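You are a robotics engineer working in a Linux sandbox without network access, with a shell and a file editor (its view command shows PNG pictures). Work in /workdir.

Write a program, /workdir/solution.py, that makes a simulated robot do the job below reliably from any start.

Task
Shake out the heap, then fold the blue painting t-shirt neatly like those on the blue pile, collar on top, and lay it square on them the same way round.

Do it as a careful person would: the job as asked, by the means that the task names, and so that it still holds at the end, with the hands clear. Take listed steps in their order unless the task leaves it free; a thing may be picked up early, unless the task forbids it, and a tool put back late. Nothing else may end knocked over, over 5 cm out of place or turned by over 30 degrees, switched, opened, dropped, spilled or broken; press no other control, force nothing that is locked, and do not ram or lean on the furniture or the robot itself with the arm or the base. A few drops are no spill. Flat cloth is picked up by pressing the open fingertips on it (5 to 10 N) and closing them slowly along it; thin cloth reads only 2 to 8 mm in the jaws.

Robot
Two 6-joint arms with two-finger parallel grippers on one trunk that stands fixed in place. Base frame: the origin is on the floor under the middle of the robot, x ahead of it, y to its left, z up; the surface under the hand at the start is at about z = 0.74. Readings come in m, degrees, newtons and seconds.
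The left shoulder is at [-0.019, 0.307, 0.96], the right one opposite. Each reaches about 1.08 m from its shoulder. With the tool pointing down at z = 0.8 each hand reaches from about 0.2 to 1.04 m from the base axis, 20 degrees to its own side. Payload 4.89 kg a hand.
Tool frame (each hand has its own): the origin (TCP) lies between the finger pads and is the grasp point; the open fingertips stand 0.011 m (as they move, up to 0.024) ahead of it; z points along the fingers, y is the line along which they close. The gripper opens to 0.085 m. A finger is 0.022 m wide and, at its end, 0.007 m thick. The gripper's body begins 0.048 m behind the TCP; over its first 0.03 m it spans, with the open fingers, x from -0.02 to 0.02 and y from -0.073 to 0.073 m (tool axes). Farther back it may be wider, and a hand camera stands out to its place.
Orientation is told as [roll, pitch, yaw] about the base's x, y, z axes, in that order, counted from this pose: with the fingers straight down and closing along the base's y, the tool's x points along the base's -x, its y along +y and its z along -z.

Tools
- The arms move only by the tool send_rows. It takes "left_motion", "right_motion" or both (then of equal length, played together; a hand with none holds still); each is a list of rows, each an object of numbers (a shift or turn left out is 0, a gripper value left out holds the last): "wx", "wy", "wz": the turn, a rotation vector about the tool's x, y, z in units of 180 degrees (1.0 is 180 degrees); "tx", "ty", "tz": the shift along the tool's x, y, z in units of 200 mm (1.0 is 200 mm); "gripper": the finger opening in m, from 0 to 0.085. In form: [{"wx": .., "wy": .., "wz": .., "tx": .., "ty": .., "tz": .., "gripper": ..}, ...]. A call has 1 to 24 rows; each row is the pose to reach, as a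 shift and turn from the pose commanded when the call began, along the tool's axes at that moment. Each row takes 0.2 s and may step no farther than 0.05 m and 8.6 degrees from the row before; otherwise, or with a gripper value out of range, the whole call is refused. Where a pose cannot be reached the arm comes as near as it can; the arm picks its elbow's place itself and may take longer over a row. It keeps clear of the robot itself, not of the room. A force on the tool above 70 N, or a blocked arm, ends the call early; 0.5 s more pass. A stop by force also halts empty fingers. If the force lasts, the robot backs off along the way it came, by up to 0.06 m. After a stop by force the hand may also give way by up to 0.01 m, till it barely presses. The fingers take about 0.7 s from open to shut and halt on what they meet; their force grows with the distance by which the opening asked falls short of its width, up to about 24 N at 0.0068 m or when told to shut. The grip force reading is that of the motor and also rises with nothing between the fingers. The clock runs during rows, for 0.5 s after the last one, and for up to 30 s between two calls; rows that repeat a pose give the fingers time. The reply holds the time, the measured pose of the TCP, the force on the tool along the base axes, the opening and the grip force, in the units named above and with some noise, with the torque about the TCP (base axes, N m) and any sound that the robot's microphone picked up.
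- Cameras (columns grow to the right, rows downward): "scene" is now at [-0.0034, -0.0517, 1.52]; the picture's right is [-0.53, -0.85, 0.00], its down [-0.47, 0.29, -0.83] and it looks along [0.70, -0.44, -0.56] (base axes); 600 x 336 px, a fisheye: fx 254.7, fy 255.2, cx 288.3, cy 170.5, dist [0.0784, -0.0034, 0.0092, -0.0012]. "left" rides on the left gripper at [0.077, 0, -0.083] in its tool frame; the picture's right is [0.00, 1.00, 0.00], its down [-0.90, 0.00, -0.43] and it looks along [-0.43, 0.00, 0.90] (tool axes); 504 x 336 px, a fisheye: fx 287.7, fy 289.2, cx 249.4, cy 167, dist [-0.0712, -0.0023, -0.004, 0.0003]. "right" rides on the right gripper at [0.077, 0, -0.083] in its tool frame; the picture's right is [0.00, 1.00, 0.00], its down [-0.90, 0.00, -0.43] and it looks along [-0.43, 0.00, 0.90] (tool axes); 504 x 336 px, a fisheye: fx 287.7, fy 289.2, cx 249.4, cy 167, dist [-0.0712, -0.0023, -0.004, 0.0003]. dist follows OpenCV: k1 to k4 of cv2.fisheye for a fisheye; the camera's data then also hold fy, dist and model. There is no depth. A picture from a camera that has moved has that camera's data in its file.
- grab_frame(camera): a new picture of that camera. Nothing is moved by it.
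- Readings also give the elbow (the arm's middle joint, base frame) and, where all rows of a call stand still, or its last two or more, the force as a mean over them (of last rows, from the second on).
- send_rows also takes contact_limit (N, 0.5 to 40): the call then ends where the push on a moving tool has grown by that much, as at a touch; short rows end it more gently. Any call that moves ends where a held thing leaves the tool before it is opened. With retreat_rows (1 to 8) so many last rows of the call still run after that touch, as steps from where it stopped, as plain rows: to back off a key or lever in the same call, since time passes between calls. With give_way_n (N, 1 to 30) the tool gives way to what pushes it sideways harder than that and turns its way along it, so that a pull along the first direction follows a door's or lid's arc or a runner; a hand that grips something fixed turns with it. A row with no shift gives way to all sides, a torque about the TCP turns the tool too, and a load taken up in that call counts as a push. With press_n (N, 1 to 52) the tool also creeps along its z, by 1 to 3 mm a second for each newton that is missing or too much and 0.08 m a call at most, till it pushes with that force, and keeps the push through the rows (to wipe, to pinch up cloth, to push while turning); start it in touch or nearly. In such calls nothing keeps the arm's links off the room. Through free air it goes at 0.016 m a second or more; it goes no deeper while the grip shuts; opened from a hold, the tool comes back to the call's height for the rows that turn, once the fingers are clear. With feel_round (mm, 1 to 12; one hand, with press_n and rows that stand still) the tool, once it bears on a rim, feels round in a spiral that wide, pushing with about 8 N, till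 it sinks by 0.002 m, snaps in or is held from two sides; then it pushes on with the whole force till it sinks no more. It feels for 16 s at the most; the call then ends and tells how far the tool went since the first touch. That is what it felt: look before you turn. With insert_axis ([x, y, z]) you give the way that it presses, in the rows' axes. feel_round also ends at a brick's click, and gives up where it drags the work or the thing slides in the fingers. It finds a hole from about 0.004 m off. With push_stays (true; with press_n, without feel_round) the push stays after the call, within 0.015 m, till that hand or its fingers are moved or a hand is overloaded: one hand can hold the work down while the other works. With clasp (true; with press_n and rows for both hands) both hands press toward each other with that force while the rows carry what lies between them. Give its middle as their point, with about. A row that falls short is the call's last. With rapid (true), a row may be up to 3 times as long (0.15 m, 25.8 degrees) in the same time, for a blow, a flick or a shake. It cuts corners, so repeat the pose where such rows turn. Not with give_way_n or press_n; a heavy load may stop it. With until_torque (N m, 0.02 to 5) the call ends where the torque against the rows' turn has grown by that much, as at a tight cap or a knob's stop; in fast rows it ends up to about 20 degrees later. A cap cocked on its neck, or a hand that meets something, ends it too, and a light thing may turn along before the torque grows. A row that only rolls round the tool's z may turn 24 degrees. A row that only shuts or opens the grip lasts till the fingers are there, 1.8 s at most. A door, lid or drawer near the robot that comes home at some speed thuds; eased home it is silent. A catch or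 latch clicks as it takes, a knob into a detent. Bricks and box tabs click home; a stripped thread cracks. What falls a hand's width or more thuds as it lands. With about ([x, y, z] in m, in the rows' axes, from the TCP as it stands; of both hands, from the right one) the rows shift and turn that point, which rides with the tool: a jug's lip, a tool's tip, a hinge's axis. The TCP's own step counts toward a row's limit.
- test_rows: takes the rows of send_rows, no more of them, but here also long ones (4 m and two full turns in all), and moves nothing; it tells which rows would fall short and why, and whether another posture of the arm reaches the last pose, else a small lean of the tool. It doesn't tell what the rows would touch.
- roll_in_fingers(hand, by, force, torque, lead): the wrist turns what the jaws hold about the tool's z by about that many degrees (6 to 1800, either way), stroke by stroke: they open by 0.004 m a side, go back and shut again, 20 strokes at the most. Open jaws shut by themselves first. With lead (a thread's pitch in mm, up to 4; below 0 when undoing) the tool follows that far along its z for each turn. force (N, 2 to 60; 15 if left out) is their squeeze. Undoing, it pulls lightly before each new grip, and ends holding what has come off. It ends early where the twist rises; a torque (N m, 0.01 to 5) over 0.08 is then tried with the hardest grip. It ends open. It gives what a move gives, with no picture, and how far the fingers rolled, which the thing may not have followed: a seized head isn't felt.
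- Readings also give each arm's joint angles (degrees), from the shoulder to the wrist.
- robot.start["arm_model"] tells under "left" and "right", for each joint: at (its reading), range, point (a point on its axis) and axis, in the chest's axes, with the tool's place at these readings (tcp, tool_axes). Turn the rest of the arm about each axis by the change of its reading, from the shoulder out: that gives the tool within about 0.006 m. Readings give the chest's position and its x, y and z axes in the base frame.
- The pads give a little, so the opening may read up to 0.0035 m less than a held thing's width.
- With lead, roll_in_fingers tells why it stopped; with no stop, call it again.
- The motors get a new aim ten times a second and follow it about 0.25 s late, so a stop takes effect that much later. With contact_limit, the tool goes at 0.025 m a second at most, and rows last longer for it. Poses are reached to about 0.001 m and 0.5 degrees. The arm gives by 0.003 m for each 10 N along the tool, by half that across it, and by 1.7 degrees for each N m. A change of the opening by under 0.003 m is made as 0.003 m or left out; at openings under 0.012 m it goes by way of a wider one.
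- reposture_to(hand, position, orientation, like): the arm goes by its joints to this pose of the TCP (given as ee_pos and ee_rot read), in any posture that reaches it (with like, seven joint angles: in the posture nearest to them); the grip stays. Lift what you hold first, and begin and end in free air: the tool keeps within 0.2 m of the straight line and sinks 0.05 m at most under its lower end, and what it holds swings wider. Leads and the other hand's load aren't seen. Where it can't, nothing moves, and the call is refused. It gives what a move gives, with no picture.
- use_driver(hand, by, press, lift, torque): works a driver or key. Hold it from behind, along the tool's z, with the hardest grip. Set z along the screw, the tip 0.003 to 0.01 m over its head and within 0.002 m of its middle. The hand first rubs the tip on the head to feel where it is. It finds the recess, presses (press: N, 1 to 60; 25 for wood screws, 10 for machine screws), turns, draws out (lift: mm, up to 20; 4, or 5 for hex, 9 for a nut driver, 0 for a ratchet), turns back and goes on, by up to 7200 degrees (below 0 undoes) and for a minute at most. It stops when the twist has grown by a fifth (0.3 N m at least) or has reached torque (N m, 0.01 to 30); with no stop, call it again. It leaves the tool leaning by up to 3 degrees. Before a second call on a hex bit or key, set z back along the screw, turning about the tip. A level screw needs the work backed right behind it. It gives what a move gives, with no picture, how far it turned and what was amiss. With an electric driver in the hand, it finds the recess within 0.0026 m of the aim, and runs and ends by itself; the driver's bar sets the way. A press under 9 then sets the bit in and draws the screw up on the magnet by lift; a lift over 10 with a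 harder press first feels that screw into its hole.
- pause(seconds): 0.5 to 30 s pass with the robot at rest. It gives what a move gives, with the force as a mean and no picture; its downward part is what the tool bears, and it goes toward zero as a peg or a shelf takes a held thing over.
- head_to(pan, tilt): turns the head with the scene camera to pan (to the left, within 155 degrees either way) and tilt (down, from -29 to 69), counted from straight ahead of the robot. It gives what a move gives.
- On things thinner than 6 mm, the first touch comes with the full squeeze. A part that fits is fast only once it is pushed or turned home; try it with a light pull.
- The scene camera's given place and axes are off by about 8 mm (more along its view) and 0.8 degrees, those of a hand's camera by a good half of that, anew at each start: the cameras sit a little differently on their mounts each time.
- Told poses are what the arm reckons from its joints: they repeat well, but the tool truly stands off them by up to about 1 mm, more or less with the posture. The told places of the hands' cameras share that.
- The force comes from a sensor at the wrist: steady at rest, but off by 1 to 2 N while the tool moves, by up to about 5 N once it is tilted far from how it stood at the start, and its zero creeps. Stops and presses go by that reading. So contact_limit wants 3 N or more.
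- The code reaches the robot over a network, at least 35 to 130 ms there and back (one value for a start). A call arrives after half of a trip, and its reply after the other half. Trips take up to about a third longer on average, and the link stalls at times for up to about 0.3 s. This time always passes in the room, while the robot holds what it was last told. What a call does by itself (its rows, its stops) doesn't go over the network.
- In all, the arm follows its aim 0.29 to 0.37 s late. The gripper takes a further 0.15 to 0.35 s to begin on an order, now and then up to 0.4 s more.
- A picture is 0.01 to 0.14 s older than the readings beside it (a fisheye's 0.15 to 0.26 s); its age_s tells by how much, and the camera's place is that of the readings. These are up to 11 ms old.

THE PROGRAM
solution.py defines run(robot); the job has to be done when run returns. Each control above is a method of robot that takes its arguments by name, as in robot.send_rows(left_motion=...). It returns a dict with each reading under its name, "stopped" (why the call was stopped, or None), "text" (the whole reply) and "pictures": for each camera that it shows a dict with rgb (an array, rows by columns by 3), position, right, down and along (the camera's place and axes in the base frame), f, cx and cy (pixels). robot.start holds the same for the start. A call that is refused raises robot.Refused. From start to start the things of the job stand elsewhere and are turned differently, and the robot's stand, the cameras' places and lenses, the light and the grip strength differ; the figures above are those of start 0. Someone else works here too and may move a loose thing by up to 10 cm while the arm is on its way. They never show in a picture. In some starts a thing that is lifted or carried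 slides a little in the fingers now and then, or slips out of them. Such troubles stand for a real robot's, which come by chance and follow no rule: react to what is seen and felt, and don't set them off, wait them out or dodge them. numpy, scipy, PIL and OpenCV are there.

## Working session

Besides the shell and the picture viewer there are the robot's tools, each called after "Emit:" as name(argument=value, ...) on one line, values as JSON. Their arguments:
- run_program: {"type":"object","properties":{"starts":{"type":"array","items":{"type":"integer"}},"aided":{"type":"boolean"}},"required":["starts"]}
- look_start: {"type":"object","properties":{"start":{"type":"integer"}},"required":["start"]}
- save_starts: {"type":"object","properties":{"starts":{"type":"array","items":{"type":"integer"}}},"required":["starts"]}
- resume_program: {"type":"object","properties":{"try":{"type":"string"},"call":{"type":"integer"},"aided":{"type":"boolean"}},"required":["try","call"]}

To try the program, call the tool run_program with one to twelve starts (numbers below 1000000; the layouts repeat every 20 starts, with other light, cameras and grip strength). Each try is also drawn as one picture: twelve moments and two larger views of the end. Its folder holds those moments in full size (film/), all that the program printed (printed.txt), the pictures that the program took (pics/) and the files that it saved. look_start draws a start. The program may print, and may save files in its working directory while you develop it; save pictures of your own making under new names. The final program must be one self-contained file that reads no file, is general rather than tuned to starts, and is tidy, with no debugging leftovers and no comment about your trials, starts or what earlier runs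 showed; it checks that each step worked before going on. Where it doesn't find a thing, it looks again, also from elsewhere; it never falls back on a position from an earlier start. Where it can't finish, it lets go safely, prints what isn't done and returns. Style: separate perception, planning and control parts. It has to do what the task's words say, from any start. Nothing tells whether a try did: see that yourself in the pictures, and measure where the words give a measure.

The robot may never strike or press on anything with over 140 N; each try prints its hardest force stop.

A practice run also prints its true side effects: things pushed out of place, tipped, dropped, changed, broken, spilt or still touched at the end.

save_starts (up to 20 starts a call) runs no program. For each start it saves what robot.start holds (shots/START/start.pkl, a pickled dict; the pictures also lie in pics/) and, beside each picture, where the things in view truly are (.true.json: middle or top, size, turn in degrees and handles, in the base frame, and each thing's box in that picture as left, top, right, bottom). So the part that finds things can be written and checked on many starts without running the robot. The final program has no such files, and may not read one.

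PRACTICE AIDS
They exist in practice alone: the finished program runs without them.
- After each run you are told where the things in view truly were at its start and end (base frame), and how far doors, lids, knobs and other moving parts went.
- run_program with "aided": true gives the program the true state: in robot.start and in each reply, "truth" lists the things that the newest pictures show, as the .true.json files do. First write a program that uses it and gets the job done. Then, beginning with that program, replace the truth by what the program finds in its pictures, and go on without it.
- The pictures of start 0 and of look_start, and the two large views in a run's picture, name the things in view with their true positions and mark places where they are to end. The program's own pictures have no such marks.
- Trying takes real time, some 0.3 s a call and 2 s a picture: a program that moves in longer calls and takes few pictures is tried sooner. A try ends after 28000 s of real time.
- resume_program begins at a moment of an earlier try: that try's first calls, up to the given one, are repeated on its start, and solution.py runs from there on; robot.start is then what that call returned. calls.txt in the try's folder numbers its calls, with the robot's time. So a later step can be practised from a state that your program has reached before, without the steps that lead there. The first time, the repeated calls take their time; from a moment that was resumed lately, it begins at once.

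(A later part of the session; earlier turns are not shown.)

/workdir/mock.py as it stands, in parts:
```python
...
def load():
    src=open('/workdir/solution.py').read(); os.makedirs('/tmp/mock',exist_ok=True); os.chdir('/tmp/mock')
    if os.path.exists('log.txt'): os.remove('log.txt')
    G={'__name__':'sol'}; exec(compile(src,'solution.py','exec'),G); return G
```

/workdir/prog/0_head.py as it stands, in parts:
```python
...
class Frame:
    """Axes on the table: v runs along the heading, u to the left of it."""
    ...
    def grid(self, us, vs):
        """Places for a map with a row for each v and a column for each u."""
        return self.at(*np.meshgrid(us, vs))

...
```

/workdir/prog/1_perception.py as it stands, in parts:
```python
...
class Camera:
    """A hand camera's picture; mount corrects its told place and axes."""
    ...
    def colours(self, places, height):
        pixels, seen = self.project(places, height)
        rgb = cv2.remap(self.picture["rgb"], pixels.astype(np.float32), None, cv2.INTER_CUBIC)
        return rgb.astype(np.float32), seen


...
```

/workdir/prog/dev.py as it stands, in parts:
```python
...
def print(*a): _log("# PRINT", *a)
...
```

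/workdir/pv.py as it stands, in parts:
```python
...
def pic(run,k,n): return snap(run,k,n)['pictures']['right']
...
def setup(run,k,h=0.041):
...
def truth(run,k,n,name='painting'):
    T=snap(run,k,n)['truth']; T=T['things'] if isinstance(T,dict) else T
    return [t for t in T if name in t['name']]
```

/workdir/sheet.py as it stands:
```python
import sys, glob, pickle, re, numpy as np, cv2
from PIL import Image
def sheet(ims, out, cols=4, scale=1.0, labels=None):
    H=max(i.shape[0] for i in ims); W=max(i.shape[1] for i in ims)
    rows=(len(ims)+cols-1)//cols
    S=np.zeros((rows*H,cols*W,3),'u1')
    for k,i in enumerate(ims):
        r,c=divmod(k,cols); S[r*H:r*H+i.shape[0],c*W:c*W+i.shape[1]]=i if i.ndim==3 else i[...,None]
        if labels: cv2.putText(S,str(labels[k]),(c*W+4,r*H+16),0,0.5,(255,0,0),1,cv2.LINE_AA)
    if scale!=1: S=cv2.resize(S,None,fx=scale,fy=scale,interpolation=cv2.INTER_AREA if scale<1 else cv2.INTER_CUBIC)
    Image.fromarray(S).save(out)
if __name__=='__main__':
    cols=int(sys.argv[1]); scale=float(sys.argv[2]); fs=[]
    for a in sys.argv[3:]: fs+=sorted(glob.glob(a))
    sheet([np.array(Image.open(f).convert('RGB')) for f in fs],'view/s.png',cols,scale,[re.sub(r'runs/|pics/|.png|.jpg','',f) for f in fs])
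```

```bash
cd /workdir && cat prog/3_control.py
```

```text
# ------------------------------------------------------------------- control

OPEN = 0.085
PARKED = {"left": spot((0.42, 0.34), 0.33, 90), "right": spot((0.5, -0.62), 0.36, 90)}
PINCH_FORCE = 6
SLIDE_FORCE = 5
SHOVE_FORCE = 7
FEEL_FORCE = 7
PILE_GIVE = 0.004
EMPTY_GAP = 0.0006
FIRM_GAP = 0.0014
CLEAR_OF_SHELF = 0.7


class Hands:
    """Moves the two hands from spot to spot and works their fingers."""

    def __init__(self, robot):
        self.robot = robot
        self.reading = robot.start
        self.holding = set()

    def pose(self, hand):
        turn = Rotation.from_euler("xyz", self.reading[f"{hand}_ee_rot"], degrees=True)
        return np.array(self.reading[f"{hand}_ee_pos"]), turn.as_matrix() @ POINTING_DOWN

    def spot(self, hand):
        return spot_at(hand, *self.pose(hand))

    def grips_cloth(self, hand):
        return self.reading[f"{hand}_finger_gap"] >= EMPTY_GAP

    def send(self, rows, **options):
        self.reading = self.robot.send_rows(**{f"{hand}_motion": motion for hand, motion in rows.items()}, **options)
        if self.reading["stopped"]:
            raise Setback(self.reading["stopped"])
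        if any("out of reach" in name for name in self.reading):
            raise Setback("a hand fell short of its aim")
        if not all(map(self.grips_cloth, self.holding)):
            raise Setback("the cloth is not in the fingers")

    def row(self, hand, pose):
        position, axes = self.pose(hand)
        shift = axes.T @ (pose[0] - position) / 0.2
        turn = Rotation.from_matrix(axes.T @ pose[1]).as_rotvec() / np.pi
        return dict(zip(("tx", "ty", "tz", "wx", "wy", "wz"), map(float, [*shift, *turn])))

    def go(self, tracks, gap=None, rest=0, rapid=False, **options):
        """Takes the hands along their tracks in step, and keeps them at the end for some rows."""
        limits = np.array([0.115, 21] if rapid else [0.04, 7.2])
        last = {hand: self.spot(hand) for hand in tracks}
        poses = {hand: [self.pose(hand)] for hand in tracks}
        for stop in zip(*tracks.values()):
            stop = dict(zip(tracks, stop))
            count = max(steps_between(poses[hand][-1], tool_pose(hand, stop[hand]), *limits) for hand in tracks)
            for share in np.linspace(0, 1, count + 1)[1:]:
                goals = {hand: tool_pose(hand, last[hand] + share * (stop[hand] - last[hand])) for hand in tracks}
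                parts = max(steps_between(poses[hand][-1], goals[hand], *1.1 * limits) for hand in tracks)
                for hand in tracks:
                    poses[hand] += poses_between(poses[hand][-1], goals[hand], parts)
            last = stop
        poses = {hand: way[1:] + way[-1:] * rest for hand, way in poses.items()}
        fingers = {} if gap is None else {"gripper": gap}
        for first in range(0, len(next(iter(poses.values()))), 24):
            self.send({hand: [{**self.row(hand, pose), **fingers} for pose in way[first:first + 24]]
                       for hand, way in poses.items()}, rapid=rapid, **options)

    def move(self, spots, **options):
        self.go({hand: [spot] for hand, spot in spots.items()}, **options)

    def touch_down(self, spots, gap, clearance=0.06):
        self.move({hand: raised(spot, clearance) for hand, spot in spots.items()}, gap=gap, rapid=True)
        self.go({hand: [raised(spot, 0.012), spot] for hand, spot in spots.items()})

    def draw_back(self, hands, distance=0.05):
        """Takes the hands off the cloth along their fingers."""
        spots = {}
        for hand in hands:
            position, axes = self.pose(hand)
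            spots[hand] = spot_at(hand, position - distance * axes[:, 2], axes)
        self.move(spots)

    def pinch(self, spots, width=0.03, clearance=0.06):
        """Presses the open fingertips on the cloth and closes them along it."""
        self.touch_down(spots, width, clearance)
        self.holding |= set(spots)
        self.send({hand: [{"gripper": width}] * 2 + [{"gripper": 0.0}] for hand in spots}, press_n=PINCH_FORCE)
        if any(self.reading[f"{hand}_finger_gap"] < FIRM_GAP for hand in spots):
            raise Setback("the fingers have too little of the cloth")

    def gather(self, tracks, width):
        """Pins the cloth with the inner fingers and sweeps its edges up against them with the outer ones."""
        self.touch_down({hand: track[0] for hand, track in tracks.items()}, width)
        self.holding |= set(tracks)
        shares = np.r_[np.zeros(4), np.linspace(0, 1, 6), np.ones(3)]
        rows = {}
        for hand, track in tracks.items():
            position, axes = self.pose(hand)
            shift = np.append(track[1][:2] - track[0][:2], 0)
            rows[hand] = [{**self.row(hand, (position + moved * shift, axes)), "gripper": float(width * (1 - shut))}
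                          for moved, shut in zip(shares, shares[1:])]
        self.send(rows, press_n=PINCH_FORCE)

    def release(self, width=0.03):
        hands, self.holding = self.holding, set()
        if hands:
            self.send({hand: [{"gripper": width}] for hand in hands})
            self.draw_back(hands)

    def carry(self, tracks, **options):
        """Pinches the cloth at the start of the tracks and lets it go at their end."""
        self.pinch({hand: track[0] for hand, track in tracks.items()}, **options)
        self.go({hand: track[1:] for hand, track in tracks.items()})
        self.release()

    def slide(self, tracks):
        """Presses the fingertips on the cloth and takes it along."""
        self.touch_down({hand: track[0] for hand, track in tracks.items()}, 0.012)
        self.go({hand: [track[0], track[0], *track] for hand, track in tracks.items()}, press_n=SLIDE_FORCE)
        self.draw_back(tracks)

    def bear_down(self, hands, force):
        """Lets the hands sink till they press on what lies under them, and tells the heights of the fingertips."""
        for _ in range(5):
            self.send({hand: [{"tz": 0.0}] * 6 for hand in hands}, press_n=force)
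            if all(self.reading[f"{hand}_wrist_force"][2] > force / 2 for hand in hands):
                return {hand: self.spot(hand)[2] for hand in hands}
        raise Setback("the fingertips meet nothing")

    def shove(self, tracks):
        """Presses what the fingers hold on the cloth under it, and takes both along."""
        heights = self.bear_down(tracks, SHOVE_FORCE)
        self.go({hand: [raised(spot, heights[hand] - spot[2]) for spot in track] for hand, track in tracks.items()})

    def feel_height(self, hand, place, at_most):
        self.touch_down({hand: spot(place, at_most, 90)}, 0.012, 0.03)
        height = self.bear_down([hand], FEEL_FORCE)[hand]
        self.draw_back([hand])
        return height + PILE_GIVE

    def tension(self, line):
        """How hard the hands are drawn toward each other along a heading."""
        return np.subtract(self.reading["right_mean force"], self.reading["left_mean force"])[:2] @ unit(line) / 2

    def shake(self, spots):
        self.go({hand: [spot, *[raised(spot, 0.07), spot] * 3] for hand, spot in spots.items()}, rest=3, rapid=True)


def steps_between(start, end, step, turn):
    angle = np.degrees(Rotation.from_matrix(start[1].T @ end[1]).magnitude())
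    return 1 + int(max(np.linalg.norm(end[0] - start[0]) / step, angle / turn))


def poses_between(start, end, count):
    turn = Rotation.from_matrix(start[1].T @ end[1]).as_rotvec()
    return [(start[0] + share * (end[0] - start[0]), start[1] @ Rotation.from_rotvec(share * turn).as_matrix())
            for share in np.linspace(0, 1, count + 1)[1:]]


class Eyes:
    """Looks at the table with the right hand's camera."""

    def __init__(self, robot, hands):
        self.robot, self.hands = robot, hands
        self.mount = np.zeros(6)
        self.pile = self.pile_seen_by = None
        self.shirt_place = None

    def picture(self, place, height, ahead=0.08, aside=0.0, yaw=0.0):
        """A picture with a place that far ahead of the fingertips and to their left."""
        viewpoint = spot(Frame(place, yaw).at(-aside, -ahead), height, yaw + 90)
        self.hands.move({"left": PARKED["left"], "right": viewpoint}, gap=OPEN, rest=2, rapid=True)
        return self.robot.grab_frame(camera="right")["pictures"]["right"]

    def camera(self, *view, **options):
        return Camera(self.picture(*view, **options), self.mount)

    def over_pile(self, place, height):
        return self.camera(place, height, max(0.03, place[0] - CLEAR_OF_SHELF))

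    def survey(self):
        """Finds the pile and the heap, and corrects the camera's mount with views of the pile's print."""
        for place in ((0.53, -0.25), (0.66, -0.1), (0.66, -0.45), (0.5, 0.0)):
            patches = find_patches(self.camera(place, 0.46), 0.03)
            printed = max(patches, key=lambda patch: patch.printed.sum(), default=None)
            if printed is None or printed.printed.sum() < 100:
                continue
            mark = CHART[printed.printed].mean(0)
            height = self.hands.feel_height("right", mark + 0.02 * unit(heading_of(printed.centre - mark)), 0.065)
            views = ((0.24, 0.0, 0.0, 0), (0.44, 0.18, 0.15, 0), (0.44, 0.04, -0.2, 0),
                     (0.28, 0.06, 0.0, 65), (0.2, 0.08, 0.06, -55))
            mount = calibrate([self.picture(mark, *view) for view in views], mark, height)
            if mount is not None:
                self.mount = mount
                others = [patch.centre for patch in patches if patch is not printed]
                self.shirt_place = others[0] if others else WORK_PLACE
                self.find_pile(printed.centre, height)
                return
        raise Setback("the pile of folded shirts is not to be seen")

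    def find_pile(self, place, height):
        for look_height in (0.24, 0.32, 0.42):
            patches = find_patches(self.over_pile(place, look_height), height)
            if patches:
                patch = min(patches, key=lambda patch: np.linalg.norm(patch.centre - place))
                place = patch.centre
                if patch.whole and patch.printed.sum() > 100:
                    pile = measure_folded(patch, heading_of(patch.centre - CHART[patch.printed].mean(0)), height)
                    if pile.fill > 0.85:
                        self.pile, self.pile_seen_by = pile, patch.camera
                        return
        raise Setback("the pile of folded shirts is not to be seen")

    def shirt(self, look_height=0.46, ahead=0.11, height=CLOTH_HEIGHT):
        """The shirt that is being folded, looked for where it was left and then all over the table."""
        place, patch = self.shirt_place, None
        search = [np.array([0.62, y]) for y in (-0.45, -0.1, -0.7)]
        for _ in range(6):
            camera = self.camera(np.clip(place, [0.33 + ahead, -0.8], [0.75, 0.05]), look_height, ahead)
            patches = find_patches(camera, height, self.pile.silhouette(camera))
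            look_height, ahead = 0.52, 0.11
            if patches:
                patch, place = patches[0], patches[0].centre
                if patch.whole:
                    break
            elif search:
                place = search.pop(0)
        if patch is None:
            raise Lost("the shirt is not to be seen")
        self.shirt_place = patch.centre
        return patch
```

```bash
cd /workdir && cat prog/4_job.py; cat prog/dev.py prog/variant.py; cat ed.py
```

```text
# ------------------------------------------------------------------- the job

TAUT = 1.2
MAX_SPAN = 0.56
HEAP_DROP = 0.3
UNFOLDED_SPAN = 0.42
ROUNDED_EDGES = np.array([0.006, 0.014])
CORNER_BITE = 0.014
DRAPE_BITE = 0.008
MAX_SHAKES = 4
MAX_DANGLES = 2
SLEEVE_LEEWAY = (0.025, 0.036, 0.038, 0.044)
PATIENCE = 4
LAST_RESTART = 900
TIME_LIMIT = 1400


class Job:
    """Each step looks first, checks what the step before has done, and tells which step comes next."""

    def __init__(self, robot):
        self.hands = Hands(robot)
        self.eyes = Eyes(robot, self.hands)
        self.misses = self.shakes = self.dangles = self.sleeve_rounds = 0
        self.state = "heaped"
        self.loose_end = None
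        self.collar_heading = 0.0
        self.body_width = BODY_WIDTH

    def do(self):
        step = self.survey
        while step is not None:
            if self.hands.reading["time_s"] > TIME_LIMIT or self.misses > 2 * PATIENCE:
                raise Lost("the shirt is not folded and stacked")
            try:
                step = step()
                self.misses = 0
            except Setback as setback:
                print("Trying again:", setback)
                self.misses += 1
                self.put_down()
                if self.misses == PATIENCE and self.eyes.pile is not None:
                    step = self.start_over("that step does not come off")

    @property
    def bite(self):
        """How far in from an edge to pinch: farther after a miss."""
        return EDGE_BITE + 0.005 * (self.misses % PATIENCE)

    @property
    def size(self):
        return [self.eyes.pile.width, self.eyes.pile.length] + ROUNDED_EDGES

    def survey(self):
        self.eyes.survey()
        return self.open_out

    def open_out(self):
        """Shakes the shirt out by two corners, then by its hem, till it lies open and face down."""
        patch = self.eyes.shirt()
        shirt = find_laid(patch, BODY_WIDTH)
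        note("open", self.state, shirt and (shirt.width, shirt.length, shirt.face_up, shirt.lies_open))
        if self.state == "shaken" and shirt is not None and shirt.lies_open and not shirt.face_up:
            if self.slide(shirt, SIDE_FOLD_FRAME):
                return self.fold_near_side
        try:
            if shirt is not None and self.shakes <= MAX_SHAKES and self.misses < PATIENCE:
                self.shake_out(plan_hem_hold(shirt, self.bite + 0.008))
            else:
                self.untangle(patch)
        except OutOfReach as corner:
            self.hands.carry(plan_fetch(corner.place))
            patch = self.eyes.shirt()
            self.shake_by(patch, fetched_pair(corners_of(patch, self.eyes.pile), corner.place, corner.other))
        return self.open_out

    def untangle(self, patch):
        """Shakes a crumpled shirt by two corners, or by one where two would hold its folds shut."""
        corners = corners_of(patch, self.eyes.pile)
        pair = farthest_pair(corners)
        note("span of shirt", np.linalg.norm(pair[0] - pair[1]))
        tangled = self.state == "folded" or self.shakes >= MAX_SHAKES or np.linalg.norm(pair[0] - pair[1]) < UNFOLDED_SPAN
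        if tangled and self.state != "heaped" and self.dangles < MAX_DANGLES or self.misses >= PATIENCE:
            end = pair[0] if self.loose_end is None else foremost(corners, self.loose_end)
            self.dangle(inside(patch, end, self.bite + 0.004), 0.002)
        elif self.state == "shaken" and self.loose_end is not None:
            self.shake_by(patch, trailing_pair(corners, self.loose_end))
        else:
            self.shake_by(patch, pair)

    def shake_by(self, patch, corners):
        grips = [inside(patch, corner, self.bite + 0.01) for corner in corners]
        if self.state == "heaped":
            self.shake_out(Hold(grips, HEAP_DROP, LAY_ENDS["any"]))
        else:
            self.shake_out(Hold(grips, FULL_LENGTH + 0.01, LAY_ENDS["away"]))

    def dangle(self, grip, height):
        """Lifts the shirt by one point, shakes its folds out and lays it down in a line."""
        hands = self.hands
        lift, stroke = plan_dangle(grip, height)
        hands.pinch({"right": lift["right"][0]}, clearance=0.1)
        hands.go(lift, rest=2)
        hands.shake({"right": lift["right"][-1]})
        hands.go(stroke)
        hands.release()
        self.state, self.loose_end = "dangled", DANGLE_END.heading + 180
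        self.shakes, self.dangles = 0, self.dangles + 1
        self.eyes.shirt_place = DANGLE_END.at(0, -0.24)

    def shake_out(self, hold):
        """Lifts the shirt with both hands, draws it taut, shakes it and lays it out on the table."""
        hands, span = self.hands, max(hold.span - 0.04, 0.2)
        hands.pinch(hold.pinch, clearance=0.13 if self.state == "heaped" else 0.08)
        hands.go(hold.lift(span), rest=4)
        hands.move(hold.aloft(span), rest=3)
        slack, tension = hands.tension(hold.line), 0.0
        while span < MAX_SPAN and tension < TAUT:
            span += 0.025
            hands.move(hold.aloft(span), rest=3)
            tension = hands.tension(hold.line) - slack
            note("span", span, tension)
        span -= np.clip(0.008 * (tension - TAUT), 0, 0.02)
        hands.shake(hold.aloft(span))
        hands.go(hold.stroke(span))
        hands.release()
        self.state, self.loose_end = "shaken", hold.end.heading + 180
        self.shakes, self.sleeve_rounds = self.shakes + 1, 0
        if self.shakes >= 2:
            self.dangles = 0
        self.eyes.shirt_place = hold.middle_when_laid(span)

    def slide(self, shirt, goal):
        tracks = plan_slide(shirt, goal, self.eyes.pile)
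        if tracks is not None:
            self.hands.slide(tracks)
            self.eyes.shirt_place = goal.at(0, FULL_LENGTH / 2)
            self.collar_heading = self.loose_end = goal.heading
        return tracks is not None

    def flat_shirt(self, width):
        """The shirt, if it lies face down at full length and is about that wide."""
        shirt = find_laid(self.eyes.shirt(), width, self.collar_heading + np.arange(-81, 82, 3))
        note("laid", shirt and (1, shirt.frame.origin, shirt.frame.heading, shirt.width, shirt.length))
        if shirt is None or shirt.face_up or shirt.length < FULL_LENGTH - 0.06:
            return None
        return shirt

    def start_over(self, reason):
        print("Starting over:", reason)
        self.state, self.shakes, self.dangles = "folded", 0, 0
        return self.open_out

    def spread_sleeves(self, shirt, sides):
        """Frees the cuffs of rolled sleeves and draws them out flat."""
        self.sleeve_rounds += 1
        rolled = [side for side in sides if not shirt.shoulder_is_bunched(side)]
        for side in rolled:
            self.hands.carry(plan_sleeve_lift(shirt, side, self.bite + 0.003), clearance=0.08)
        if rolled:
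            shirt = Laid(self.eyes.shirt(), shirt.frame)
        for side in sides:
            self.hands.carry(plan_sleeve_pull(shirt, side, self.bite + 0.006), clearance=0.08)

    def fold_near_side(self):
        shirt = self.flat_shirt(BODY_WIDTH)
        if shirt is None:
            return self.fold_far_side if self.state == "folded" else self.open_out
        if not shirt.lies_at(SIDE_FOLD_FRAME):
            return self.open_out
        rumpled = [side for side in (-1, 1) if not shirt.sleeve_is_flat(side, SLEEVE_LEEWAY[self.sleeve_rounds])]
        note("sleeves", [shirt.sleeve_tip(side) - shirt.neck for side in (-1, 1)], rumpled, shirt.neck)
        if rumpled and self.sleeve_rounds < len(SLEEVE_LEEWAY) - 1:
            self.spread_sleeves(shirt, rumpled)
            return self.fold_near_side
        if rumpled or abs(shirt.neck[0]) > 0.022:
            return self.start_over("the shoulders do not lie flat")
        self.state, self.body_width = "folded", shirt.width
        half = self.size[0] / 2
        self.hands.carry(plan_side_fold(shirt, -1, -half, shirt.neck[0] - half, self.bite))
        return self.fold_far_side

    def fold_far_side(self):
        """Makes the strip as wide as the pile, and keeps the collar in its middle as far as that allows."""
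        width = self.size[0]
        shirt = self.flat_shirt((self.body_width + width) / 2)
        if shirt is None:
            return self.drape
        crease = shirt.crease(-1)
        note("crease", crease, shirt.neck)
        if crease is None or abs(shirt.neck[0] - crease[1] - width / 2) > 0.026:
            return self.start_over("the first side is not folded straight")
        at_neck = np.clip(2 * shirt.neck[0] - crease[1], crease[1] + width - 0.008, crease[1] + width + 0.008)
        self.hands.carry(plan_side_fold(shirt, 1, crease[0] + width, at_neck, self.bite))
        return self.drape

    def drape(self):
        """Turns the strip to where both hands reach all of it, and lays its lower half on the pile."""
        hands, eyes = self.hands, self.eyes
        strip = self.flat_shirt(self.size[0])
        if strip is None or not strip.is_neat_strip():
            return self.start_over("the sides are not folded straight")
        if not strip.lies_at(DRAPE_FRAME):
            if not self.slide(strip, DRAPE_FRAME):
                return self.start_over("the hem is out of reach")
            eyes.find_pile(eyes.pile.frame.origin, eyes.pile.height)
            note("pile", eyes.pile.frame.origin, eyes.pile.frame.heading, eyes.pile.width, eyes.pile.length, eyes.pile.height)
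            return self.drape
        back, across, forth = plan_drape(strip, eyes.pile, self.size[1], self.bite + DRAPE_BITE)
        hands.pinch({hand: track[0] for hand, track in back.items()})
        hands.go({hand: track[1:] for hand, track in back.items()})
        eyes.shirt_place = eyes.pile.frame.at(0, -0.2)
        hands.shove(across)
        hands.go(forth)
        hands.release()
        self.loose_end = eyes.pile.frame.heading + 180
        return self.fold_onto_pile

    def fold_onto_pile(self):
        hands, eyes = self.hands, self.eyes
        top = Draped(eyes.shirt(0.34, 0.03, 0.008), eyes.pile)
        note("draped", eyes.pile.frame.local(top.frame.origin), wrap(top.frame.heading - eyes.pile.frame.heading - 180), top.sides)
        if not top.in_line:
            return self.start_over("the strip does not lie in line with the pile")
        tracks = plan_last_fold(top, eyes.pile, self.size[1], self.bite + CORNER_BITE)
        hands.gather(tracks, CORNER_JAWS)
        self.state = "stacked"
        try:
            hands.go({hand: track[2:] for hand, track in tracks.items()})
            hands.release()
        except Setback:
            self.put_down()
        return self.inspect if self.state == "stacked" else self.open_out

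    def inspect(self):
        eyes, pile = self.eyes, self.eyes.pile
        faults = ", ".join(faults_on_pile(eyes.pile_seen_by, pile, eyes.over_pile(pile.frame.origin, 0.28)))
        if not faults:
            return None
        if self.hands.reading["time_s"] > LAST_RESTART:
            raise Lost(f"the shirt is folded, but {faults}")
        self.start_over(faults)
        return self.take_off

    def take_off(self):
        """Lifts the shirt off the pile again, unless enough of it lies on the table to take it by."""
        pile = self.eyes.pile
        camera = self.eyes.over_pile(pile.frame.origin, 0.34)
        if self.misses < 3 and not find_patches(camera, CLOTH_HEIGHT, pile.silhouette(camera)):
            self.dangle(pile.frame.at(0, 0.065 - 0.04 * self.misses), pile.height + PACKAGE_THICKNESS / 2)
        return self.open_out

    def put_down(self):
        """Lets go of the shirt; if it is held high, it is first laid in the middle of the table."""
        hands = self.hands
        spots = {hand: hands.spot(hand) for hand in HANDS if hand in hands.holding and hands.grips_cloth(hand)}
        hands.holding = set()
        with suppress(Setback):
            if any(at[2] > 0.22 for at in spots.values()):
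                hands.move({hand: spots.get(hand, PARKED[hand]) for hand in HANDS}, rapid=True)
                shift = PUT_DOWN_END.origin - next(iter(spots.values()))[:2]
                hands.go({hand: [spot(at[:2] + shift - short * PUT_DOWN_END.v, height, at[3] + 90)
                                 for short, height in ((0.16, max(at[2], 0.4)), (0.0, 0.04))] for hand, at in spots.items()})
                self.state, self.loose_end, self.eyes.shirt_place = "folded", PUT_DOWN_END.heading + 180, WORK_PLACE
        with suppress(Setback):
            hands.holding = set(HANDS)
            hands.release()


def run(robot):
    job = Job(robot)
    try:
        job.do()
    except (Lost, robot.Refused) as trouble:
        job.put_down()
        print("Not done:", trouble)



# ---- development harness
import time as _time, pickle as _pickle
_T0 = _time.time()
def _fmt(a):
    if isinstance(a, (float, np.floating)): return f"{a:.4f}"
    if isinstance(a, (tuple, list, np.ndarray)): return "[" + " ".join(_fmt(x) for x in a) + "]"
    return str(a)
def _log(*a):
    with open("log.txt", "a") as f: f.write(" ".join(_fmt(x) for x in a) + "\n")
def note(*a): _log("#", *a)
def print(*a): _log("# PRINT", *a)
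STARTS=[[0.4205, -0.5288, 1.0613], [0.4528, -0.5085, 1.055], [0.3382, -0.4999, 1.0824], [0.4233, -0.6439, 1.0675], [0.506, -0.5686, 1.0777], [0.4202, -0.5981, 1.0645], [0.5199, -0.5713, 1.0413], [0.5004, -0.6189, 1.1113], [0.4502, -0.6249, 1.0178], [0.4454, -0.5945, 1.0321], [0.3625, -0.5436, 1.07], [0.369, -0.5216, 1.0715], [0.4022, -0.4545, 1.034], [0.473, -0.5247, 1.0318], [0.3393, -0.5174, 1.0256], [0.4059, -0.5656, 1.063], [0.4299, -0.5626, 1.0106], [0.3663, -0.5486, 1.0808], [0.4152, -0.5858, 1.0324], [0.4141, -0.4803, 1.0353]]
LIMIT = 335
class _Done(BaseException): pass
class _Proxy:
    def __init__(s, r): s.r = r; s.start = r.start; s.Refused = r.Refused; s.n = 0; s.calls = 0
    def _truth(s, rep):
        if "truth" in rep:
            T = rep["truth"]; T = T["things"] if isinstance(T, dict) else T
            for t in T:
                if "painting" in t["name"]: _log("   truth", t["own_corners"], "neck", t["neck"], "open", t["lies_open"], "top", t["top_z"], "c", t["centre"])
    def send_rows(s, **k):
        s.calls += 1
        rep = s.r.send_rows(**k)
        n = len(k.get("left_motion") or k.get("right_motion"))
        import sys; f = sys._getframe(1); names = []
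        while f and f.f_code.co_name != "do": names.append(f.f_code.co_name); f = f.f_back
        _log(f"[{rep['time_s']:.1f}s/{_time.time()-_T0:.0f}] c{s.calls}", "/".join(names[::-1][:-1][:5]), n, "stop:", rep["stopped"], *[f"{h[0]}: {rep[h+'_ee_pos']} {rep[h+'_ee_rot']} F{rep[h+'_wrist_force']} g{rep[h+'_finger_gap']} {rep[h+'_gripper_force']}" for h in HANDS if h + "_motion" in k])
        ex = {a: v for a, v in rep.items() if not (a in ("stopped", "text", "pictures", "truth", "time_s", "chest position", "chest axes", "head pan, tilt") or "joints allow" in a or a.split("_", 1)[-1] in ("ee_pos", "ee_rot", "wrist_force", "moment", "finger_gap", "gripper_force", "elbow", "joint angles", "mean force"))}
        if ex: _log("   EXTRA", ex)
        if "release" in names and "draw_back" in names: s._truth(rep)
        if rep["time_s"] > LIMIT: raise _Done()
        return rep
    def grab_frame(s, **k):
        s.calls += 1
        rep = s.r.grab_frame(**k); s.n += 1
        _pickle.dump(rep, open(f"snap_{s.n:02d}.pkl", "wb")); _log(f"   snap {s.n} c{s.calls}"); s._truth(rep)
        return rep
    def __getattr__(s, a): return getattr(s.r, a)
_run = run
def run(robot):
    k = int(np.argmin(np.linalg.norm(np.array(STARTS) - robot.start["right_ee_pos"], axis=1)))
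    note("layout", k)
    variant(k)
    try: _run(_Proxy(robot))
    except _Done: note("time limit")
    except Exception:
        import traceback; note("CRASH", traceback.format_exc())
def variant(k):
    global FINAL_ARC, FINAL_NARROWING
    FINAL_ARC, FINAL_NARROWING = [(0.92, 0.025), (0.45, 0.0), (0.55, 0.02)][k % 3]
    note("variant", FINAL_ARC, FINAL_NARROWING)
    go = Hands.go
    def go2(self, tracks, **k):
        import sys
        if sys._getframe(1).f_code.co_name == "fold_onto_pile":
            for a in range(0, 8, 2):
                go(self, {h: t[a:a + 2] for h, t in tracks.items()}, **k); self.robot._truth(self.reading)
        else: go(self, tracks, **k)
    Hands.go = go2
def sub(p,a,b,n=1):
    s=open(p).read(); assert s.count(a)>=1,(p,a); open(p,'w').write(s.replace(a,b) if n==0 else s.replace(a,b,n))
def between(p,a,b,new):
    s=open(p).read(); i=s.index(a); j=s.index(b,i) if b else len(s); open(p,'w').write(s[:i]+new+s[j:])
H,P,L,C,J=[f'/workdir/prog/{n}.py' for n in ('0_head','1_perception','2_planning','3_control','4_job')]
```

```bash
cd /workdir && cat pm.py pk.py tips.py dg.sh; echo ------; cat m2.py; echo -----; cat m3.py; echo ----; cat rv.py hd.py; ls runs | tail -30
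```

```text
"""pm.py RUN.. : measures of the final packages"""
from pv import *
import sys
f=lambda x:np.round(np.array(x)*1000).astype(int)
for run in sys.argv[1:]:
  for d in sorted(glob.glob(f'runs/{run}_start*'),key=lambda d:int(d.split('start')[1])):
    k=d.split('start')[1]; n=0; ns=[]
    for l in open(d+'/log.txt'):
        if l.startswith('   snap'): n=int(l.split()[1])
        if l.startswith('# print score'): ns.append(n)
    if not ns: continue
    m,p,c=setup(run,k); cam=Camera(pic(run,k,ns[-1]),m)
    pa=find_patches(cam,0.064)[0]; q=measure_folded(pa,p.frame.heading,0.064); pl=follow_print(c,p,cam,p.frame,0.066)
    u,v=q.frame.local(pa.outline); U,V=p.frame.local(pa.outline)
    print(run,k,'pile',f([p.width,p.length]),'pkg',f([q.width,q.length]),'ext',f([np.ptp(U),np.ptp(V)]),'at',f(p.frame.local(q.frame.origin)),round(q.frame.heading-p.frame.heading,1),'fill',round(q.fill,2),'out',f([u.max()-q.width/2,-u.min()-q.width/2,v.max()-q.length/2,-v.min()-q.length/2]),'box',f([U.max(),U.min(),V.max(),V.min()]),'print',f(q.frame.local(pl.origin)),round(pl.heading-p.frame.heading))
"""pk.py RUN : final packages in the pile frame, with the pile's true size box"""
from pv import *
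import cv2,sys
from sheet import sheet
ims=[];L=[]
for run in sys.argv[1:]:
  for d in sorted(glob.glob(f'runs/{run}_start*'),key=lambda d:int(d.split('start')[1])):
    k=d.split('start')[1]; n=0; ns=[]
    for l in open(d+'/log.txt'):
        if l.startswith('   snap'): n=int(l.split()[1])
        if l.startswith('# print score'): ns.append(n)
    if not ns: continue
    m,p,c=setup(run,k); g=np.arange(-0.14,0.14,0.0009)
    im=Camera(pic(run,k,ns[-1]),m).colours(p.frame.grid(-g,-g),0.06)[0]; im=(im*150/np.median(im[120:190,120:190,2])).clip(0,255).astype(np.uint8).copy()
    f=lambda u,v:(int((0.14-u)/0.0009),int((0.14-v)/0.0009))
    cv2.rectangle(im,f(0.0945,0.1145+0.004),f(-0.0945,-0.1145+0.004),(255,0,0),1); ims.append(im); L.append(k)
sheet(ims,'view/s.png',6,1,L)
"""tips.py RUN.. : true sleeve tips (pile frame) before and after the last fold"""
import sys,glob,pickle,numpy as np
def unit(h): return np.array([np.cos(np.radians(h)),np.sin(np.radians(h))])
for run in sys.argv[1:]:
  for d in sorted(glob.glob(f'runs/{run}_start*'),key=lambda d:int(d.split('start')[1])):
    n=0; ns=[]; dr=None
    for l in open(d+'/log.txt'):
        if l.startswith('   snap'): n=int(l.split()[1])
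        if l.startswith('# draped'): dr=n
        if l.startswith('# print score'): ns.append((dr,n))
    for a,b in ns[:1]:
        out=d[5:]
        for s in (a,b):
            T=pickle.load(open(d+f'/snap_{s:02d}.pkl','rb')).get('truth')
            if T is None: continue
            T=T['things'] if isinstance(T,dict) else T
            sh=[t for t in T if 'painting' in t['name']][0]; P=sorted([t for t in T if 'folded' in t['name']],key=lambda t:-t['centre'][2])
            if not P: continue
            p=P[0]; v=unit(p['yaw']+90); u=unit(p['yaw']+180); C=np.array(sh['own_corners']+[sh['neck']]); Q=C[:,:2]-p['centre'][:2]
            out+=' | '+' '.join(f"({q@u*1000:+4.0f} {q@v*1000:+4.0f} {(c[2]-0.782)*1000:+3.0f})" for q,c in list(zip(Q,C))[2:]) + f" top {sh['top_z']}"
        print(out)
python dig.py "$@" | sed -E 's/\{laid 1 ([-.0-9 ]+)\}/{L \1}/g; s/\{pile[^}]*\}//g; s/\{print score[^}]*\}//; s/span of shirt/d/g; s/open_out/oo/g; s/fold_//g; s/shake_out/SH/g; s/([0-9]{2})\.[0-9]{3}/\1/g; s/survey@2 //; s/\{open heaped None\} //'
------
import mock, numpy as np, sys, json, glob, types
G=mock.load(); globals().update({k:v for k,v in G.items() if not k.startswith('_') and k!='print'})
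class M(mock.Mock):
    taut=0.43
    def rep(s):
        r=super().rep(); 
        pl,pr=np.array(r['left_ee_pos']),np.array(r['right_ee_pos']); d=pl-pr; n=np.linalg.norm(d)
        r['right_mean force']=list(d/n*max(0,(n-s.taut)*100)); r['left_mean force']=[-v for v in r['right_mean force']]; r['stopped']=None; r['left_wrist_force']=r['right_wrist_force']=[0,0,7]
        return r
def laid(frame,width,length,face_up=False):
    L=types.SimpleNamespace(frame=frame,width=width,length=length,face_up=face_up)
    L.hem_corner=lambda side: np.array([side*width/2,0.0]); L.hem_at=lambda u:0
    L.sleeve_tip=lambda side: np.array([side*(width/2+0.092),0.325]); L.edges=types.SimpleNamespace(top_at=lambda u:0.385); L.neck=np.array([0,0.43])
    u,v=frame.local(CHART); L.patch=types.SimpleNamespace(mask=(abs(u)<width/2)&(v>0)&(v<length))
    return L
def step(name,f):
    t=R.t
    try: f()
    except (Setback,mock.Refused) as e: print('   !!',name,repr(e))
    print('  ',name,round(R.t-t,1),end='')
def piles():
    for k in range(20):
        T=[t for f in glob.glob(f'/workdir/shots/{k}/pics/*.true.json') for t in json.load(open(f))['things'] if 'folded' in t['name']]
        if T: p=max(T,key=lambda t:t['centre'][2]); yield k,Folded(Frame(p['centre'][:2],p['yaw']+90),0.176,0.208,0.041,1)
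def look(fr): E.picture(fr.at(0,0.21),0.46,0.11)
if __name__=='__main__':
    R=M(0); J=Job(R); H=J.hands; E=J.eyes; E.pile=dict(piles())[18]
    for taut in (0.39,0.43,0.48):
        R.taut=taut; E.picture((0.59,-0.38),0.46,0.11)
        step(f'shake {taut}',lambda:J.shake_out(Hold([np.array([0.545,-0.29]),np.array([0.648,-0.47])],0.3,LAY_ENDS['any'])))
    for taut in (0.25,0.45,0.55):
        R.taut=taut; E.picture((0.59,-0.38),0.46,0.11)
        step(f'again {taut}',lambda:J.shake_out(Hold([np.array([0.4,-0.3]),np.array([0.42,-0.55])],0.44,LAY_ENDS['away'])))
    for g in ((0.36,-0.4),(0.58,-0.76),(0.5,-0.84),(0.38,0.05),(0.8,-0.3)):
        E.picture((0.59,-0.38),0.46,0.11); step(f'dangle {g}',lambda:J.dangle(np.array(g),0.002))
    for taut in (0.46,0.52):
        R.taut=taut; E.picture((0.5,-0.57),0.46,0.11)
        step(f'diag {taut}',lambda:J.shake_out(Hold([np.array([0.5,-0.34]),np.array([0.5,-0.8])],0.44,LAY_ENDS['away'])))
    for g in (((0.75,-0.3),(0.47,-0.67)),((0.48,-0.43),(0.77,-0.78)),((0.55,-0.37),(0.47,-0.66)),((0.36,-0.3),(0.36,-0.6))):
        R.taut=0.45; E.picture((0.59,-0.5),0.46,0.11)
        try: step(f'trail {g}',lambda:J.shake_out(Hold(list(np.array(g)),0.44,LAY_ENDS['away'])))
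        except OutOfReach as e: print('OOR',e.place)
    for hs in (('left',),('right',),HANDS):
        h=Hold([np.array([0.5,-0.34]),np.array([0.5,-0.8])],0.44,LAY_ENDS['away']); H.pinch(h.pinch); H.go(h.lift(0.45)); H.holding=set(hs); step(f'put {hs}',J.put_down)
    step('fetch',lambda:H.carry(plan_fetch(np.array([0.8,-0.6]))))
    R.taut=0.285
    for up in (False,True):
        fr=Frame((0.43,-0.51),0); look(fr)
        step(f'hem {up}',lambda:J.shake_out(plan_hem_hold(laid(fr,0.315,0.29,up),0.016)))
        fr=Frame(LAY_ENDS['away' if up else 'toward'].origin+[0.01,-0.145],LAY_ENDS['away' if up else 'toward'].heading+180); look(fr)
        step('slide',lambda:J.slide(laid(fr,0.315,0.43),SIDE_FOLD_FRAME)); look(fr)
        step(f'hem again',lambda:J.shake_out(plan_hem_hold(laid(fr,0.315,0.43,False),0.016)))
    look(SIDE_FOLD_FRAME)
    for side in (-1,1): step('sleeve',lambda:H.carry(plan_sleeve_lift(laid(SIDE_FOLD_FRAME,0.315,0.43),side,0.008),clearance=0.08))
    for side in (-1,1):
        s=laid(SIDE_FOLD_FRAME,0.315,0.43); s.sleeve_tip=lambda side: np.array([side*0.18,0.32]); s.patch.mask=np.linalg.norm(CHART-SIDE_FOLD_FRAME.at(0,0.32),axis=-1)<0.18
        step('pull',lambda:H.carry(plan_sleeve_pull(s,side,0.014),clearance=0.08))
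    look(SIDE_FOLD_FRAME)
    step('side1',lambda:H.carry(plan_side_fold(laid(SIDE_FOLD_FRAME,0.315,0.43),-1,-0.092,-0.092,0.008))); look(SIDE_FOLD_FRAME)
    step('side2',lambda:H.carry(plan_side_fold(laid(SIDE_FOLD_FRAME,0.315,0.43),1,0.092,0.092,0.008))); look(SIDE_FOLD_FRAME)
    step('slide',lambda:J.slide(laid(SIDE_FOLD_FRAME,0.184,0.43),DRAPE_FRAME)); look(DRAPE_FRAME)
    for k,pile in piles():
        print(k,pile.frame.origin,pile.frame.heading)
        look(DRAPE_FRAME)
        def drape():
            back,across,forth=plan_drape(laid(DRAPE_FRAME,0.184,0.43),pile,0.221,0.017)
            H.pinch({h:t[0] for h,t in back.items()}); H.go({h:t[1:] for h,t in back.items()}); H.shove(across); H.go(forth); H.release()
        step('drape',drape); E.picture(pile.frame.at(0,-0.2),0.34,0.03)
        def last():
            top=types.SimpleNamespace(frame=pile.frame.moved(0,-0.33,180),sides=(0.09,-0.09))
            tr=plan_last_fold(top,pile,0.221,0.022); H.gather(tr,CORNER_JAWS); H.go({h:t[2:] for h,t in tr.items()}); H.release()
        step('last',last); E.picture(pile.frame.origin,0.28,max(0.03,pile.frame.origin[0]-0.7)); step('off',lambda:J.dangle(pile.frame.at(0,0.065),0.054))
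-----
from m2 import *
import m2; m2.R=R=M(0); J=Job(R); H=J.hands; E=J.eyes
for arc,nar in [(0.92, 0.025), (0.45, 0.0), (0.55, 0.02)]:
    G['FINAL_ARC'],G['FINAL_NARROWING']=arc,nar; print('\n====',arc,nar)
    for k,pile in piles():
        if k not in (1,8,13,17,18): continue
        E.pile=pile; E.picture(pile.frame.at(0,-0.2),0.34,0.03)
        def last():
            top=types.SimpleNamespace(frame=pile.frame.moved(0,-0.325,180),sides=(0.09,-0.09))
            tr=plan_last_fold(top,pile,0.221,0.022); H.gather(tr,CORNER_JAWS); H.go({h:t[2:] for h,t in tr.items()}); H.release()
        step(f'last {k}',last)
----
from pv import *
from rs import OUT
from sheet import sheet
import cv2,sys
seen=[];ims=[];L=[]
for run,k,s in OUT:
    try: p=patch(run,k,s)
    except Exception as e: continue
    if any(r==(run,k) and np.linalg.norm(c-p.centre)<0.004 for r,c in seen): continue
    seen.append(((run,k),p.centre)); res=0.0022; g=np.arange(-0.33,0.33,res); c0=(p.outline.min(0)+p.outline.max(0))/2
    im=p.camera.colours(Frame(c0,0).grid(-g,-g),0.004)[0]; im=(im*170/np.median(im[...,2][p.covers(Frame(c0,0).grid(-g,-g))])).clip(0,255).astype('u1').copy()
    f=lambda q:(int((0.33-(q[1]-c0[1]))/res),int((0.33-(q[0]-c0[0]))/res))
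    T=snap(run,k,s).get('truth')
    if T:
        t=truth(run,k,s)[0]
        for i,q in enumerate(t['own_corners']): cv2.putText(im,'HHSS'[i],np.array(f(q))+[-5,5],0,0.5,(255,0,0) if i<2 else (0,120,0),2)
    if len(sys.argv)>1: exec(open(sys.argv[1]).read())
    ims.append(im); L.append(f'{k}:{s}')
sheet(ims,'view/s.png',6,1,L)
hull = cv2.convexHull(p.outline.astype(np.float32)); poly=cv2.approxPolyDP(hull,0.03,True)[:,0].astype(float)
for a,b in zip(poly,np.roll(poly,-1,0)):
    if 0.16<np.linalg.norm(a-b)<0.34:
        sc=stitch_contrast(p,a,b); col=(255,0,255) if sc>0.02 else (0,0,0)
        cv2.line(im,f(a),f(b),col,1); cv2.putText(im,f'{sc*1000:.0f}',f((a+b)/2),0,0.5,col,1)
019_start111
019_start112
019_start113
019_start114
019_start118
019_start119
020_start200
020_start203
020_start206
020_start207
020_start209
020_start213
020_start215
020_start216
020_start217
020_start222
020_start224
020_start238
021_start300
021_start301
021_start302
021_start303
021_start304
021_start305
021_start309
021_start310
021_start311
021_start312
021_start314
021_start319
```

```bash
cd /workdir && python - <<'E'
import pickle,glob
for k in (300,309):
    f=sorted(glob.glob(f'runs/021_start{k}/snap_*.pkl'))[-1]
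    T=pickle.load(open(f,'rb'))['truth']; T=T['things'] if isinstance(T,dict) else T
    for t in T:
        if 'shirt' in t['name']: print(t)
E
python pm.py 021 020; python tips.py 021; cat pv.py
```

```text
{'name': 'blue painting t-shirt', 'centre': [0.692, -0.011, 0.795], 'corners': [[0.584, -0.087, 0.787], [0.773, -0.114, 0.786], [0.8, 0.063, 0.795], [0.61, 0.095, 0.795]], 'top_z': 0.826, 'own_corners': [[0.78, -0.006, 0.789], [0.791, -0.058, 0.791], [0.748, -0.013, 0.789], [0.697, -0.037, 0.803]], 'lies_open': 0.28, 'neck': [0.795, -0.023, 0.788]}
{'name': 'folded blue t-shirt', 'centre': [0.705, -0.018, 0.771], 'size': [0.189, 0.229, 0.021], 'yaw': -97.0, 'tilt': 0, 'foot_top_z': [0.761, 0.782]}
{'name': 'folded blue t-shirt', 'centre': [0.715, -0.022, 0.75], 'size': [0.189, 0.229, 0.021], 'yaw': -99.0, 'tilt': 0, 'foot_top_z': [0.738, 0.762]}
{'name': 'blue painting t-shirt', 'centre': [0.645, -0.07, 0.796], 'corners': [[0.538, 0.002, 0.794], [0.574, -0.176, 0.8], [0.746, -0.142, 0.816], [0.721, 0.028, 0.812]], 'top_z': 0.825, 'own_corners': [[0.728, -0.025, 0.789], [0.732, -0.081, 0.785], [0.691, -0.056, 0.787], [0.651, -0.108, 0.797]], 'lies_open': 0.27, 'neck': [0.752, -0.042, 0.789]}
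{'name': 'folded blue t-shirt', 'centre': [0.659, -0.066, 0.771], 'size': [0.189, 0.229, 0.021], 'yaw': -79.0, 'tilt': 0, 'foot_top_z': [0.761, 0.782]}
{'name': 'folded blue t-shirt', 'centre': [0.669, -0.054, 0.75], 'size': [0.189, 0.229, 0.021], 'yaw': -82.0, 'tilt': 0, 'foot_top_z': [0.738, 0.762]}
021 300 pile [174 212] pkg [194 214] ext [200 214] at [ 4 -1] -2.6 fill 0.91 out [ 3  2 -1  6] box [ 103  -96  103 -111] print [ 8 -4] 0
021 301 pile [174 212] pkg [182 206] ext [186 212] at [ 1 -7] 1.2 fill 0.93 out [2 1 1 4] box [  96  -91   98 -114] print [-3 -1] 0
021 302 pile [176 212] pkg [186 206] ext [191 210] at [ 3 -8] 1.6 fill 0.94 out [1 3 0 4] box [  99  -92   97 -113] print [-3  0] 0
021 303 pile [174 208] pkg [186 210] ext [191 216] at [1 1] 0.4 fill 0.94 out [2 2 1 5] box [  96  -95  107 -110] print [ 1 -4] 2
021 304 pile [174 206] pkg [202 206] ext [206 209] at [4 2] -1.3 fill 0.91 out [2 3 0 3] box [ 107 -100  103 -106] print [-6 -3] 2
021 305 pile [174 212] pkg [178 216] ext [184 222] at [1 0] 2.1 fill 0.9 out [1 1 0 2] box [  91  -92  110 -111] print [-3  1] 0
021 309 pile [174 208] pkg [190 214] ext [194 218] at [-2  2] 0.2 fill 0.92 out [2 2 1 3] box [  95  -99  109 -108] print [12 -9] 4
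021 310 pile [174 208] pkg [190 208] ext [198 208] at [-2  0] -3.4 fill 0.94 out [5 4 1 4] box [  95 -103  103 -105] print [ 7 -9] 0
021 311 pile [174 210] pkg [190 208] ext [194 211] at [ 3 -4] -0.5 fill 0.96 out [2 2 0 2] box [ 100  -94  100 -111] print [-3 -5] -2
021 312 pile [174 198] pkg [186 196] ext [188 205] at [ 1 -1] 0.1 fill 0.96 out [ 0  2 -1  9] box [  94  -93   97 -108] print [-4 -1] -2
021 319 pile [174 208] pkg [182 214] ext [186 217] at [2 4] -2.3 fill 0.9 out [1 2 0 3] box [  94  -92  109 -108] print [-6 -9] -2
020 200 pile [174 208] pkg [190 214] ext [195 218] at [-4  1] 1.1 fill 0.92 out [2 4 2 2] box [  94 -101  109 -109] print [ 2 -4] 2
020 203 pile [174 208] pkg [190 212] ext [195 213] at [ 3 -5] 0.8 fill 0.91 out [ 2  3 -1  3] box [ 100  -95   99 -114] print [3 3] 2
020 206 pile [174 214] pkg [184 220] ext [193 221] at [-2 -4] -0.1 fill 0.93 out [4 4 1 1] box [  94  -98  106 -115] print [0 8] 2
020 207 pile [174 212] pkg [190 202] ext [196 207] at [ 1 -2] 1.2 fill 0.94 out [3 3 0 4] box [  99  -96  101 -107] print [1 8] 2
020 209 pile [174 208] pkg [194 210] ext [197 214] at [ 3 -5] -1.4 fill 0.93 out [1 1 0 4] box [ 102  -95  100 -114] print [-2  1] -4
020 215 pile [174 208] pkg [198 212] ext [204 217] at [ 2 -6] 0.1 fill 0.93 out [4 2 0 4] box [ 106  -99  100 -116] print [0 2] 0
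020 216 pile [176 214] pkg [204 228] ext [218 224] at [ 1 -4] -1.8 fill 0.94 out [ 3 12 -1  0] box [ 105 -113  107 -117] print [-1  4] 0
020 222 pile [174 212] pkg [196 222] ext [206 224] at [  1 -13] -0.1 fill 0.96 out [5 5 1 1] box [ 104 -102   99 -125] print [ 2 10] -2
020 224 pile [174 210] pkg [200 204] ext [206 214] at [ 3 -2] -2.5 fill 0.92 out [1 2 0 9] box [ 104 -102   98 -116] print [-2 -2] -2
020 238 pile [174 206] pkg [196 208] ext [202 209] at [ 1 -6] -1.6 fill 0.93 out [ 3  3 -1  6] box [ 101 -100   96 -114] print [ 1 -2] 0
021_start300 | ( +51 -243 -26) ( -45 -231 -32) (  +3 -325 -40) top 0.808 | ( +10  +42  +7) ( -20   -6 +21) (  +6  +90  +6) top 0.826
021_start301 | ( +17 -232 -16) ( -11 -214 -35) ( -19 -329 -39) top 0.812 | ( +19  -26 +12) (  -7  -24 +27) (  -5  +82  +6) top 0.821
021_start302 | ( +45 -219 -26) ( -25 -231 -26) (  -5 -324 -40) top 0.805 | ( +39  -18 +14) ( -30   +0 +12) (  -9  +62 +10) top 0.819
021_start303 | ( +11 -212 -24) ( +53 -243 -26) ( -11 -320 -40) top 0.805 | ( -13   -3 +21) ( +52  -17  +9) (  +1  +91  +7) top 0.822
021_start304 | ( +39 -225 -22) ( -38 -226 -30) ( -11 -316 -40) top 0.814 | ( +13  +31  +5) (  -7   +3 +17) (  -6  +85  +3) top 0.823
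021_start305 | (  -9 -219 -31) ( -50 -234 -27) ( -14 -320 -40) top 0.805 | ( -10  +16 +19) ( -32   +9 +21) (  -6  +72 +11) top 0.826
021_start309 | ( +43 -232 -24) ( -48 -218 -26) (  +7 -320 -40) top 0.812 | (  +4  +33  +5) ( -40  -16 +15) (  +6  +96  +7) top 0.825
021_start310 | ( -21 -218 -27) ( +30 -224 -27) (  -7 -307 -39) top 0.81 | ( -21  -22  +6) ( +48  -43 +19) (  +1  +83 +11) top 0.824
021_start311 | ( +54 -220 -24) ( -19 -212 -28) (  -4 -317 -40) top 0.8 | ( +39  -23 +17) ( -16   -5 +18) (  -9  +89  +6) top 0.817
021_start312 | ( +47 -207 -29) ( -22 -199 -27) (  -1 -305 -39) top 0.81 | ( +35   -5 +17) ( -21   -5 +14) (  -1  +66 +13) top 0.827
021_start319 | ( +67 -223 -25) ( -25 -211 -33) (  +0 -310 -40) top 0.808 | ( -58  -21  +8) ( -25   +4 +31) (  -4  +78 +14) top 0.824
"""load the program and replay its calibration for a run"""
import pickle,glob,numpy as np,os,re
src=''.join(open(f).read() for f in sorted(glob.glob('/workdir/prog/[0-4]_*.py')))
G={'note':lambda *a:None}; exec(compile(src,'sol','exec'),G); globals().update({k:v for k,v in G.items() if not k.startswith('__')})
def snap(run,k,n):
    fs=sorted(glob.glob(f'/workdir/runs/{run}_start{k}/snap_*.pkl')); return pickle.load(open(fs[n-1 if n>0 else n],'rb'))
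def pic(run,k,n): return snap(run,k,n)['pictures']['right']
_m={}
def setup(run,k,h=0.041):
    if (run,k) not in _m:
        P=max(find_patches(Camera(pic(run,k,1)),0.03),key=lambda p:p.printed.sum()); mark=CHART[P.printed].mean(0)
        mount=calibrate([pic(run,k,n) for n in range(2,7)],mark,h)
        for n in (7,8):
            p=min(find_patches(Camera(pic(run,k,n),mount),h),key=lambda p:np.linalg.norm(p.centre-P.centre))
            if p.whole: break
        _m[run,k]=mount,measure_folded(p,heading_of(p.centre-CHART[p.printed].mean(0)),h),p.camera
    return _m[run,k]
def patch(run,k,n,h=0.004):
    mount,pile,_=setup(run,k); c=Camera(pic(run,k,n),mount); return find_patches(c,h,pile.silhouette(c))[0]
def truth(run,k,n,name='painting'):
    T=snap(run,k,n)['truth']; T=T['things'] if isinstance(T,dict) else T
    return [t for t in T if name in t['name']]
```

```bash
cd /workdir && cat > pl.py <<'E'
from pv import *
import cv2,sys
from sheet import sheet
ims=[];L=[]
for run,k in (('021',300),('021',309),('021',305)):
    m,p,c=setup(run,k); g=np.arange(-0.15,0.15,0.0006); t=max(truth(run,k,7,'folded'),key=lambda t:t['centre'][2]); F=Frame(t['centre'][:2],t['yaw']+90)
    f=lambda u,v:(int((0.15-u)/0.0006),int((0.15-v)/0.0006))
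    for cam,h in ((c,0.036),(Camera(pic(run,k,-1),m),0.056)):
        im=cam.colours(F.grid(-g,-g),h)[0]; im=(im*150/np.median(im[200:300,200:300,2])).clip(0,255).astype(np.uint8).copy()
        cv2.rectangle(im,f(0.0945,0.1145),f(-0.0945,-0.1145),(255,0,0),1); ims.append(im); L.append(k)
sheet(ims[::2]+ims[1::2],'view/s.png',3,1,L)
E
python pl.py
```

```text
(no output)
```

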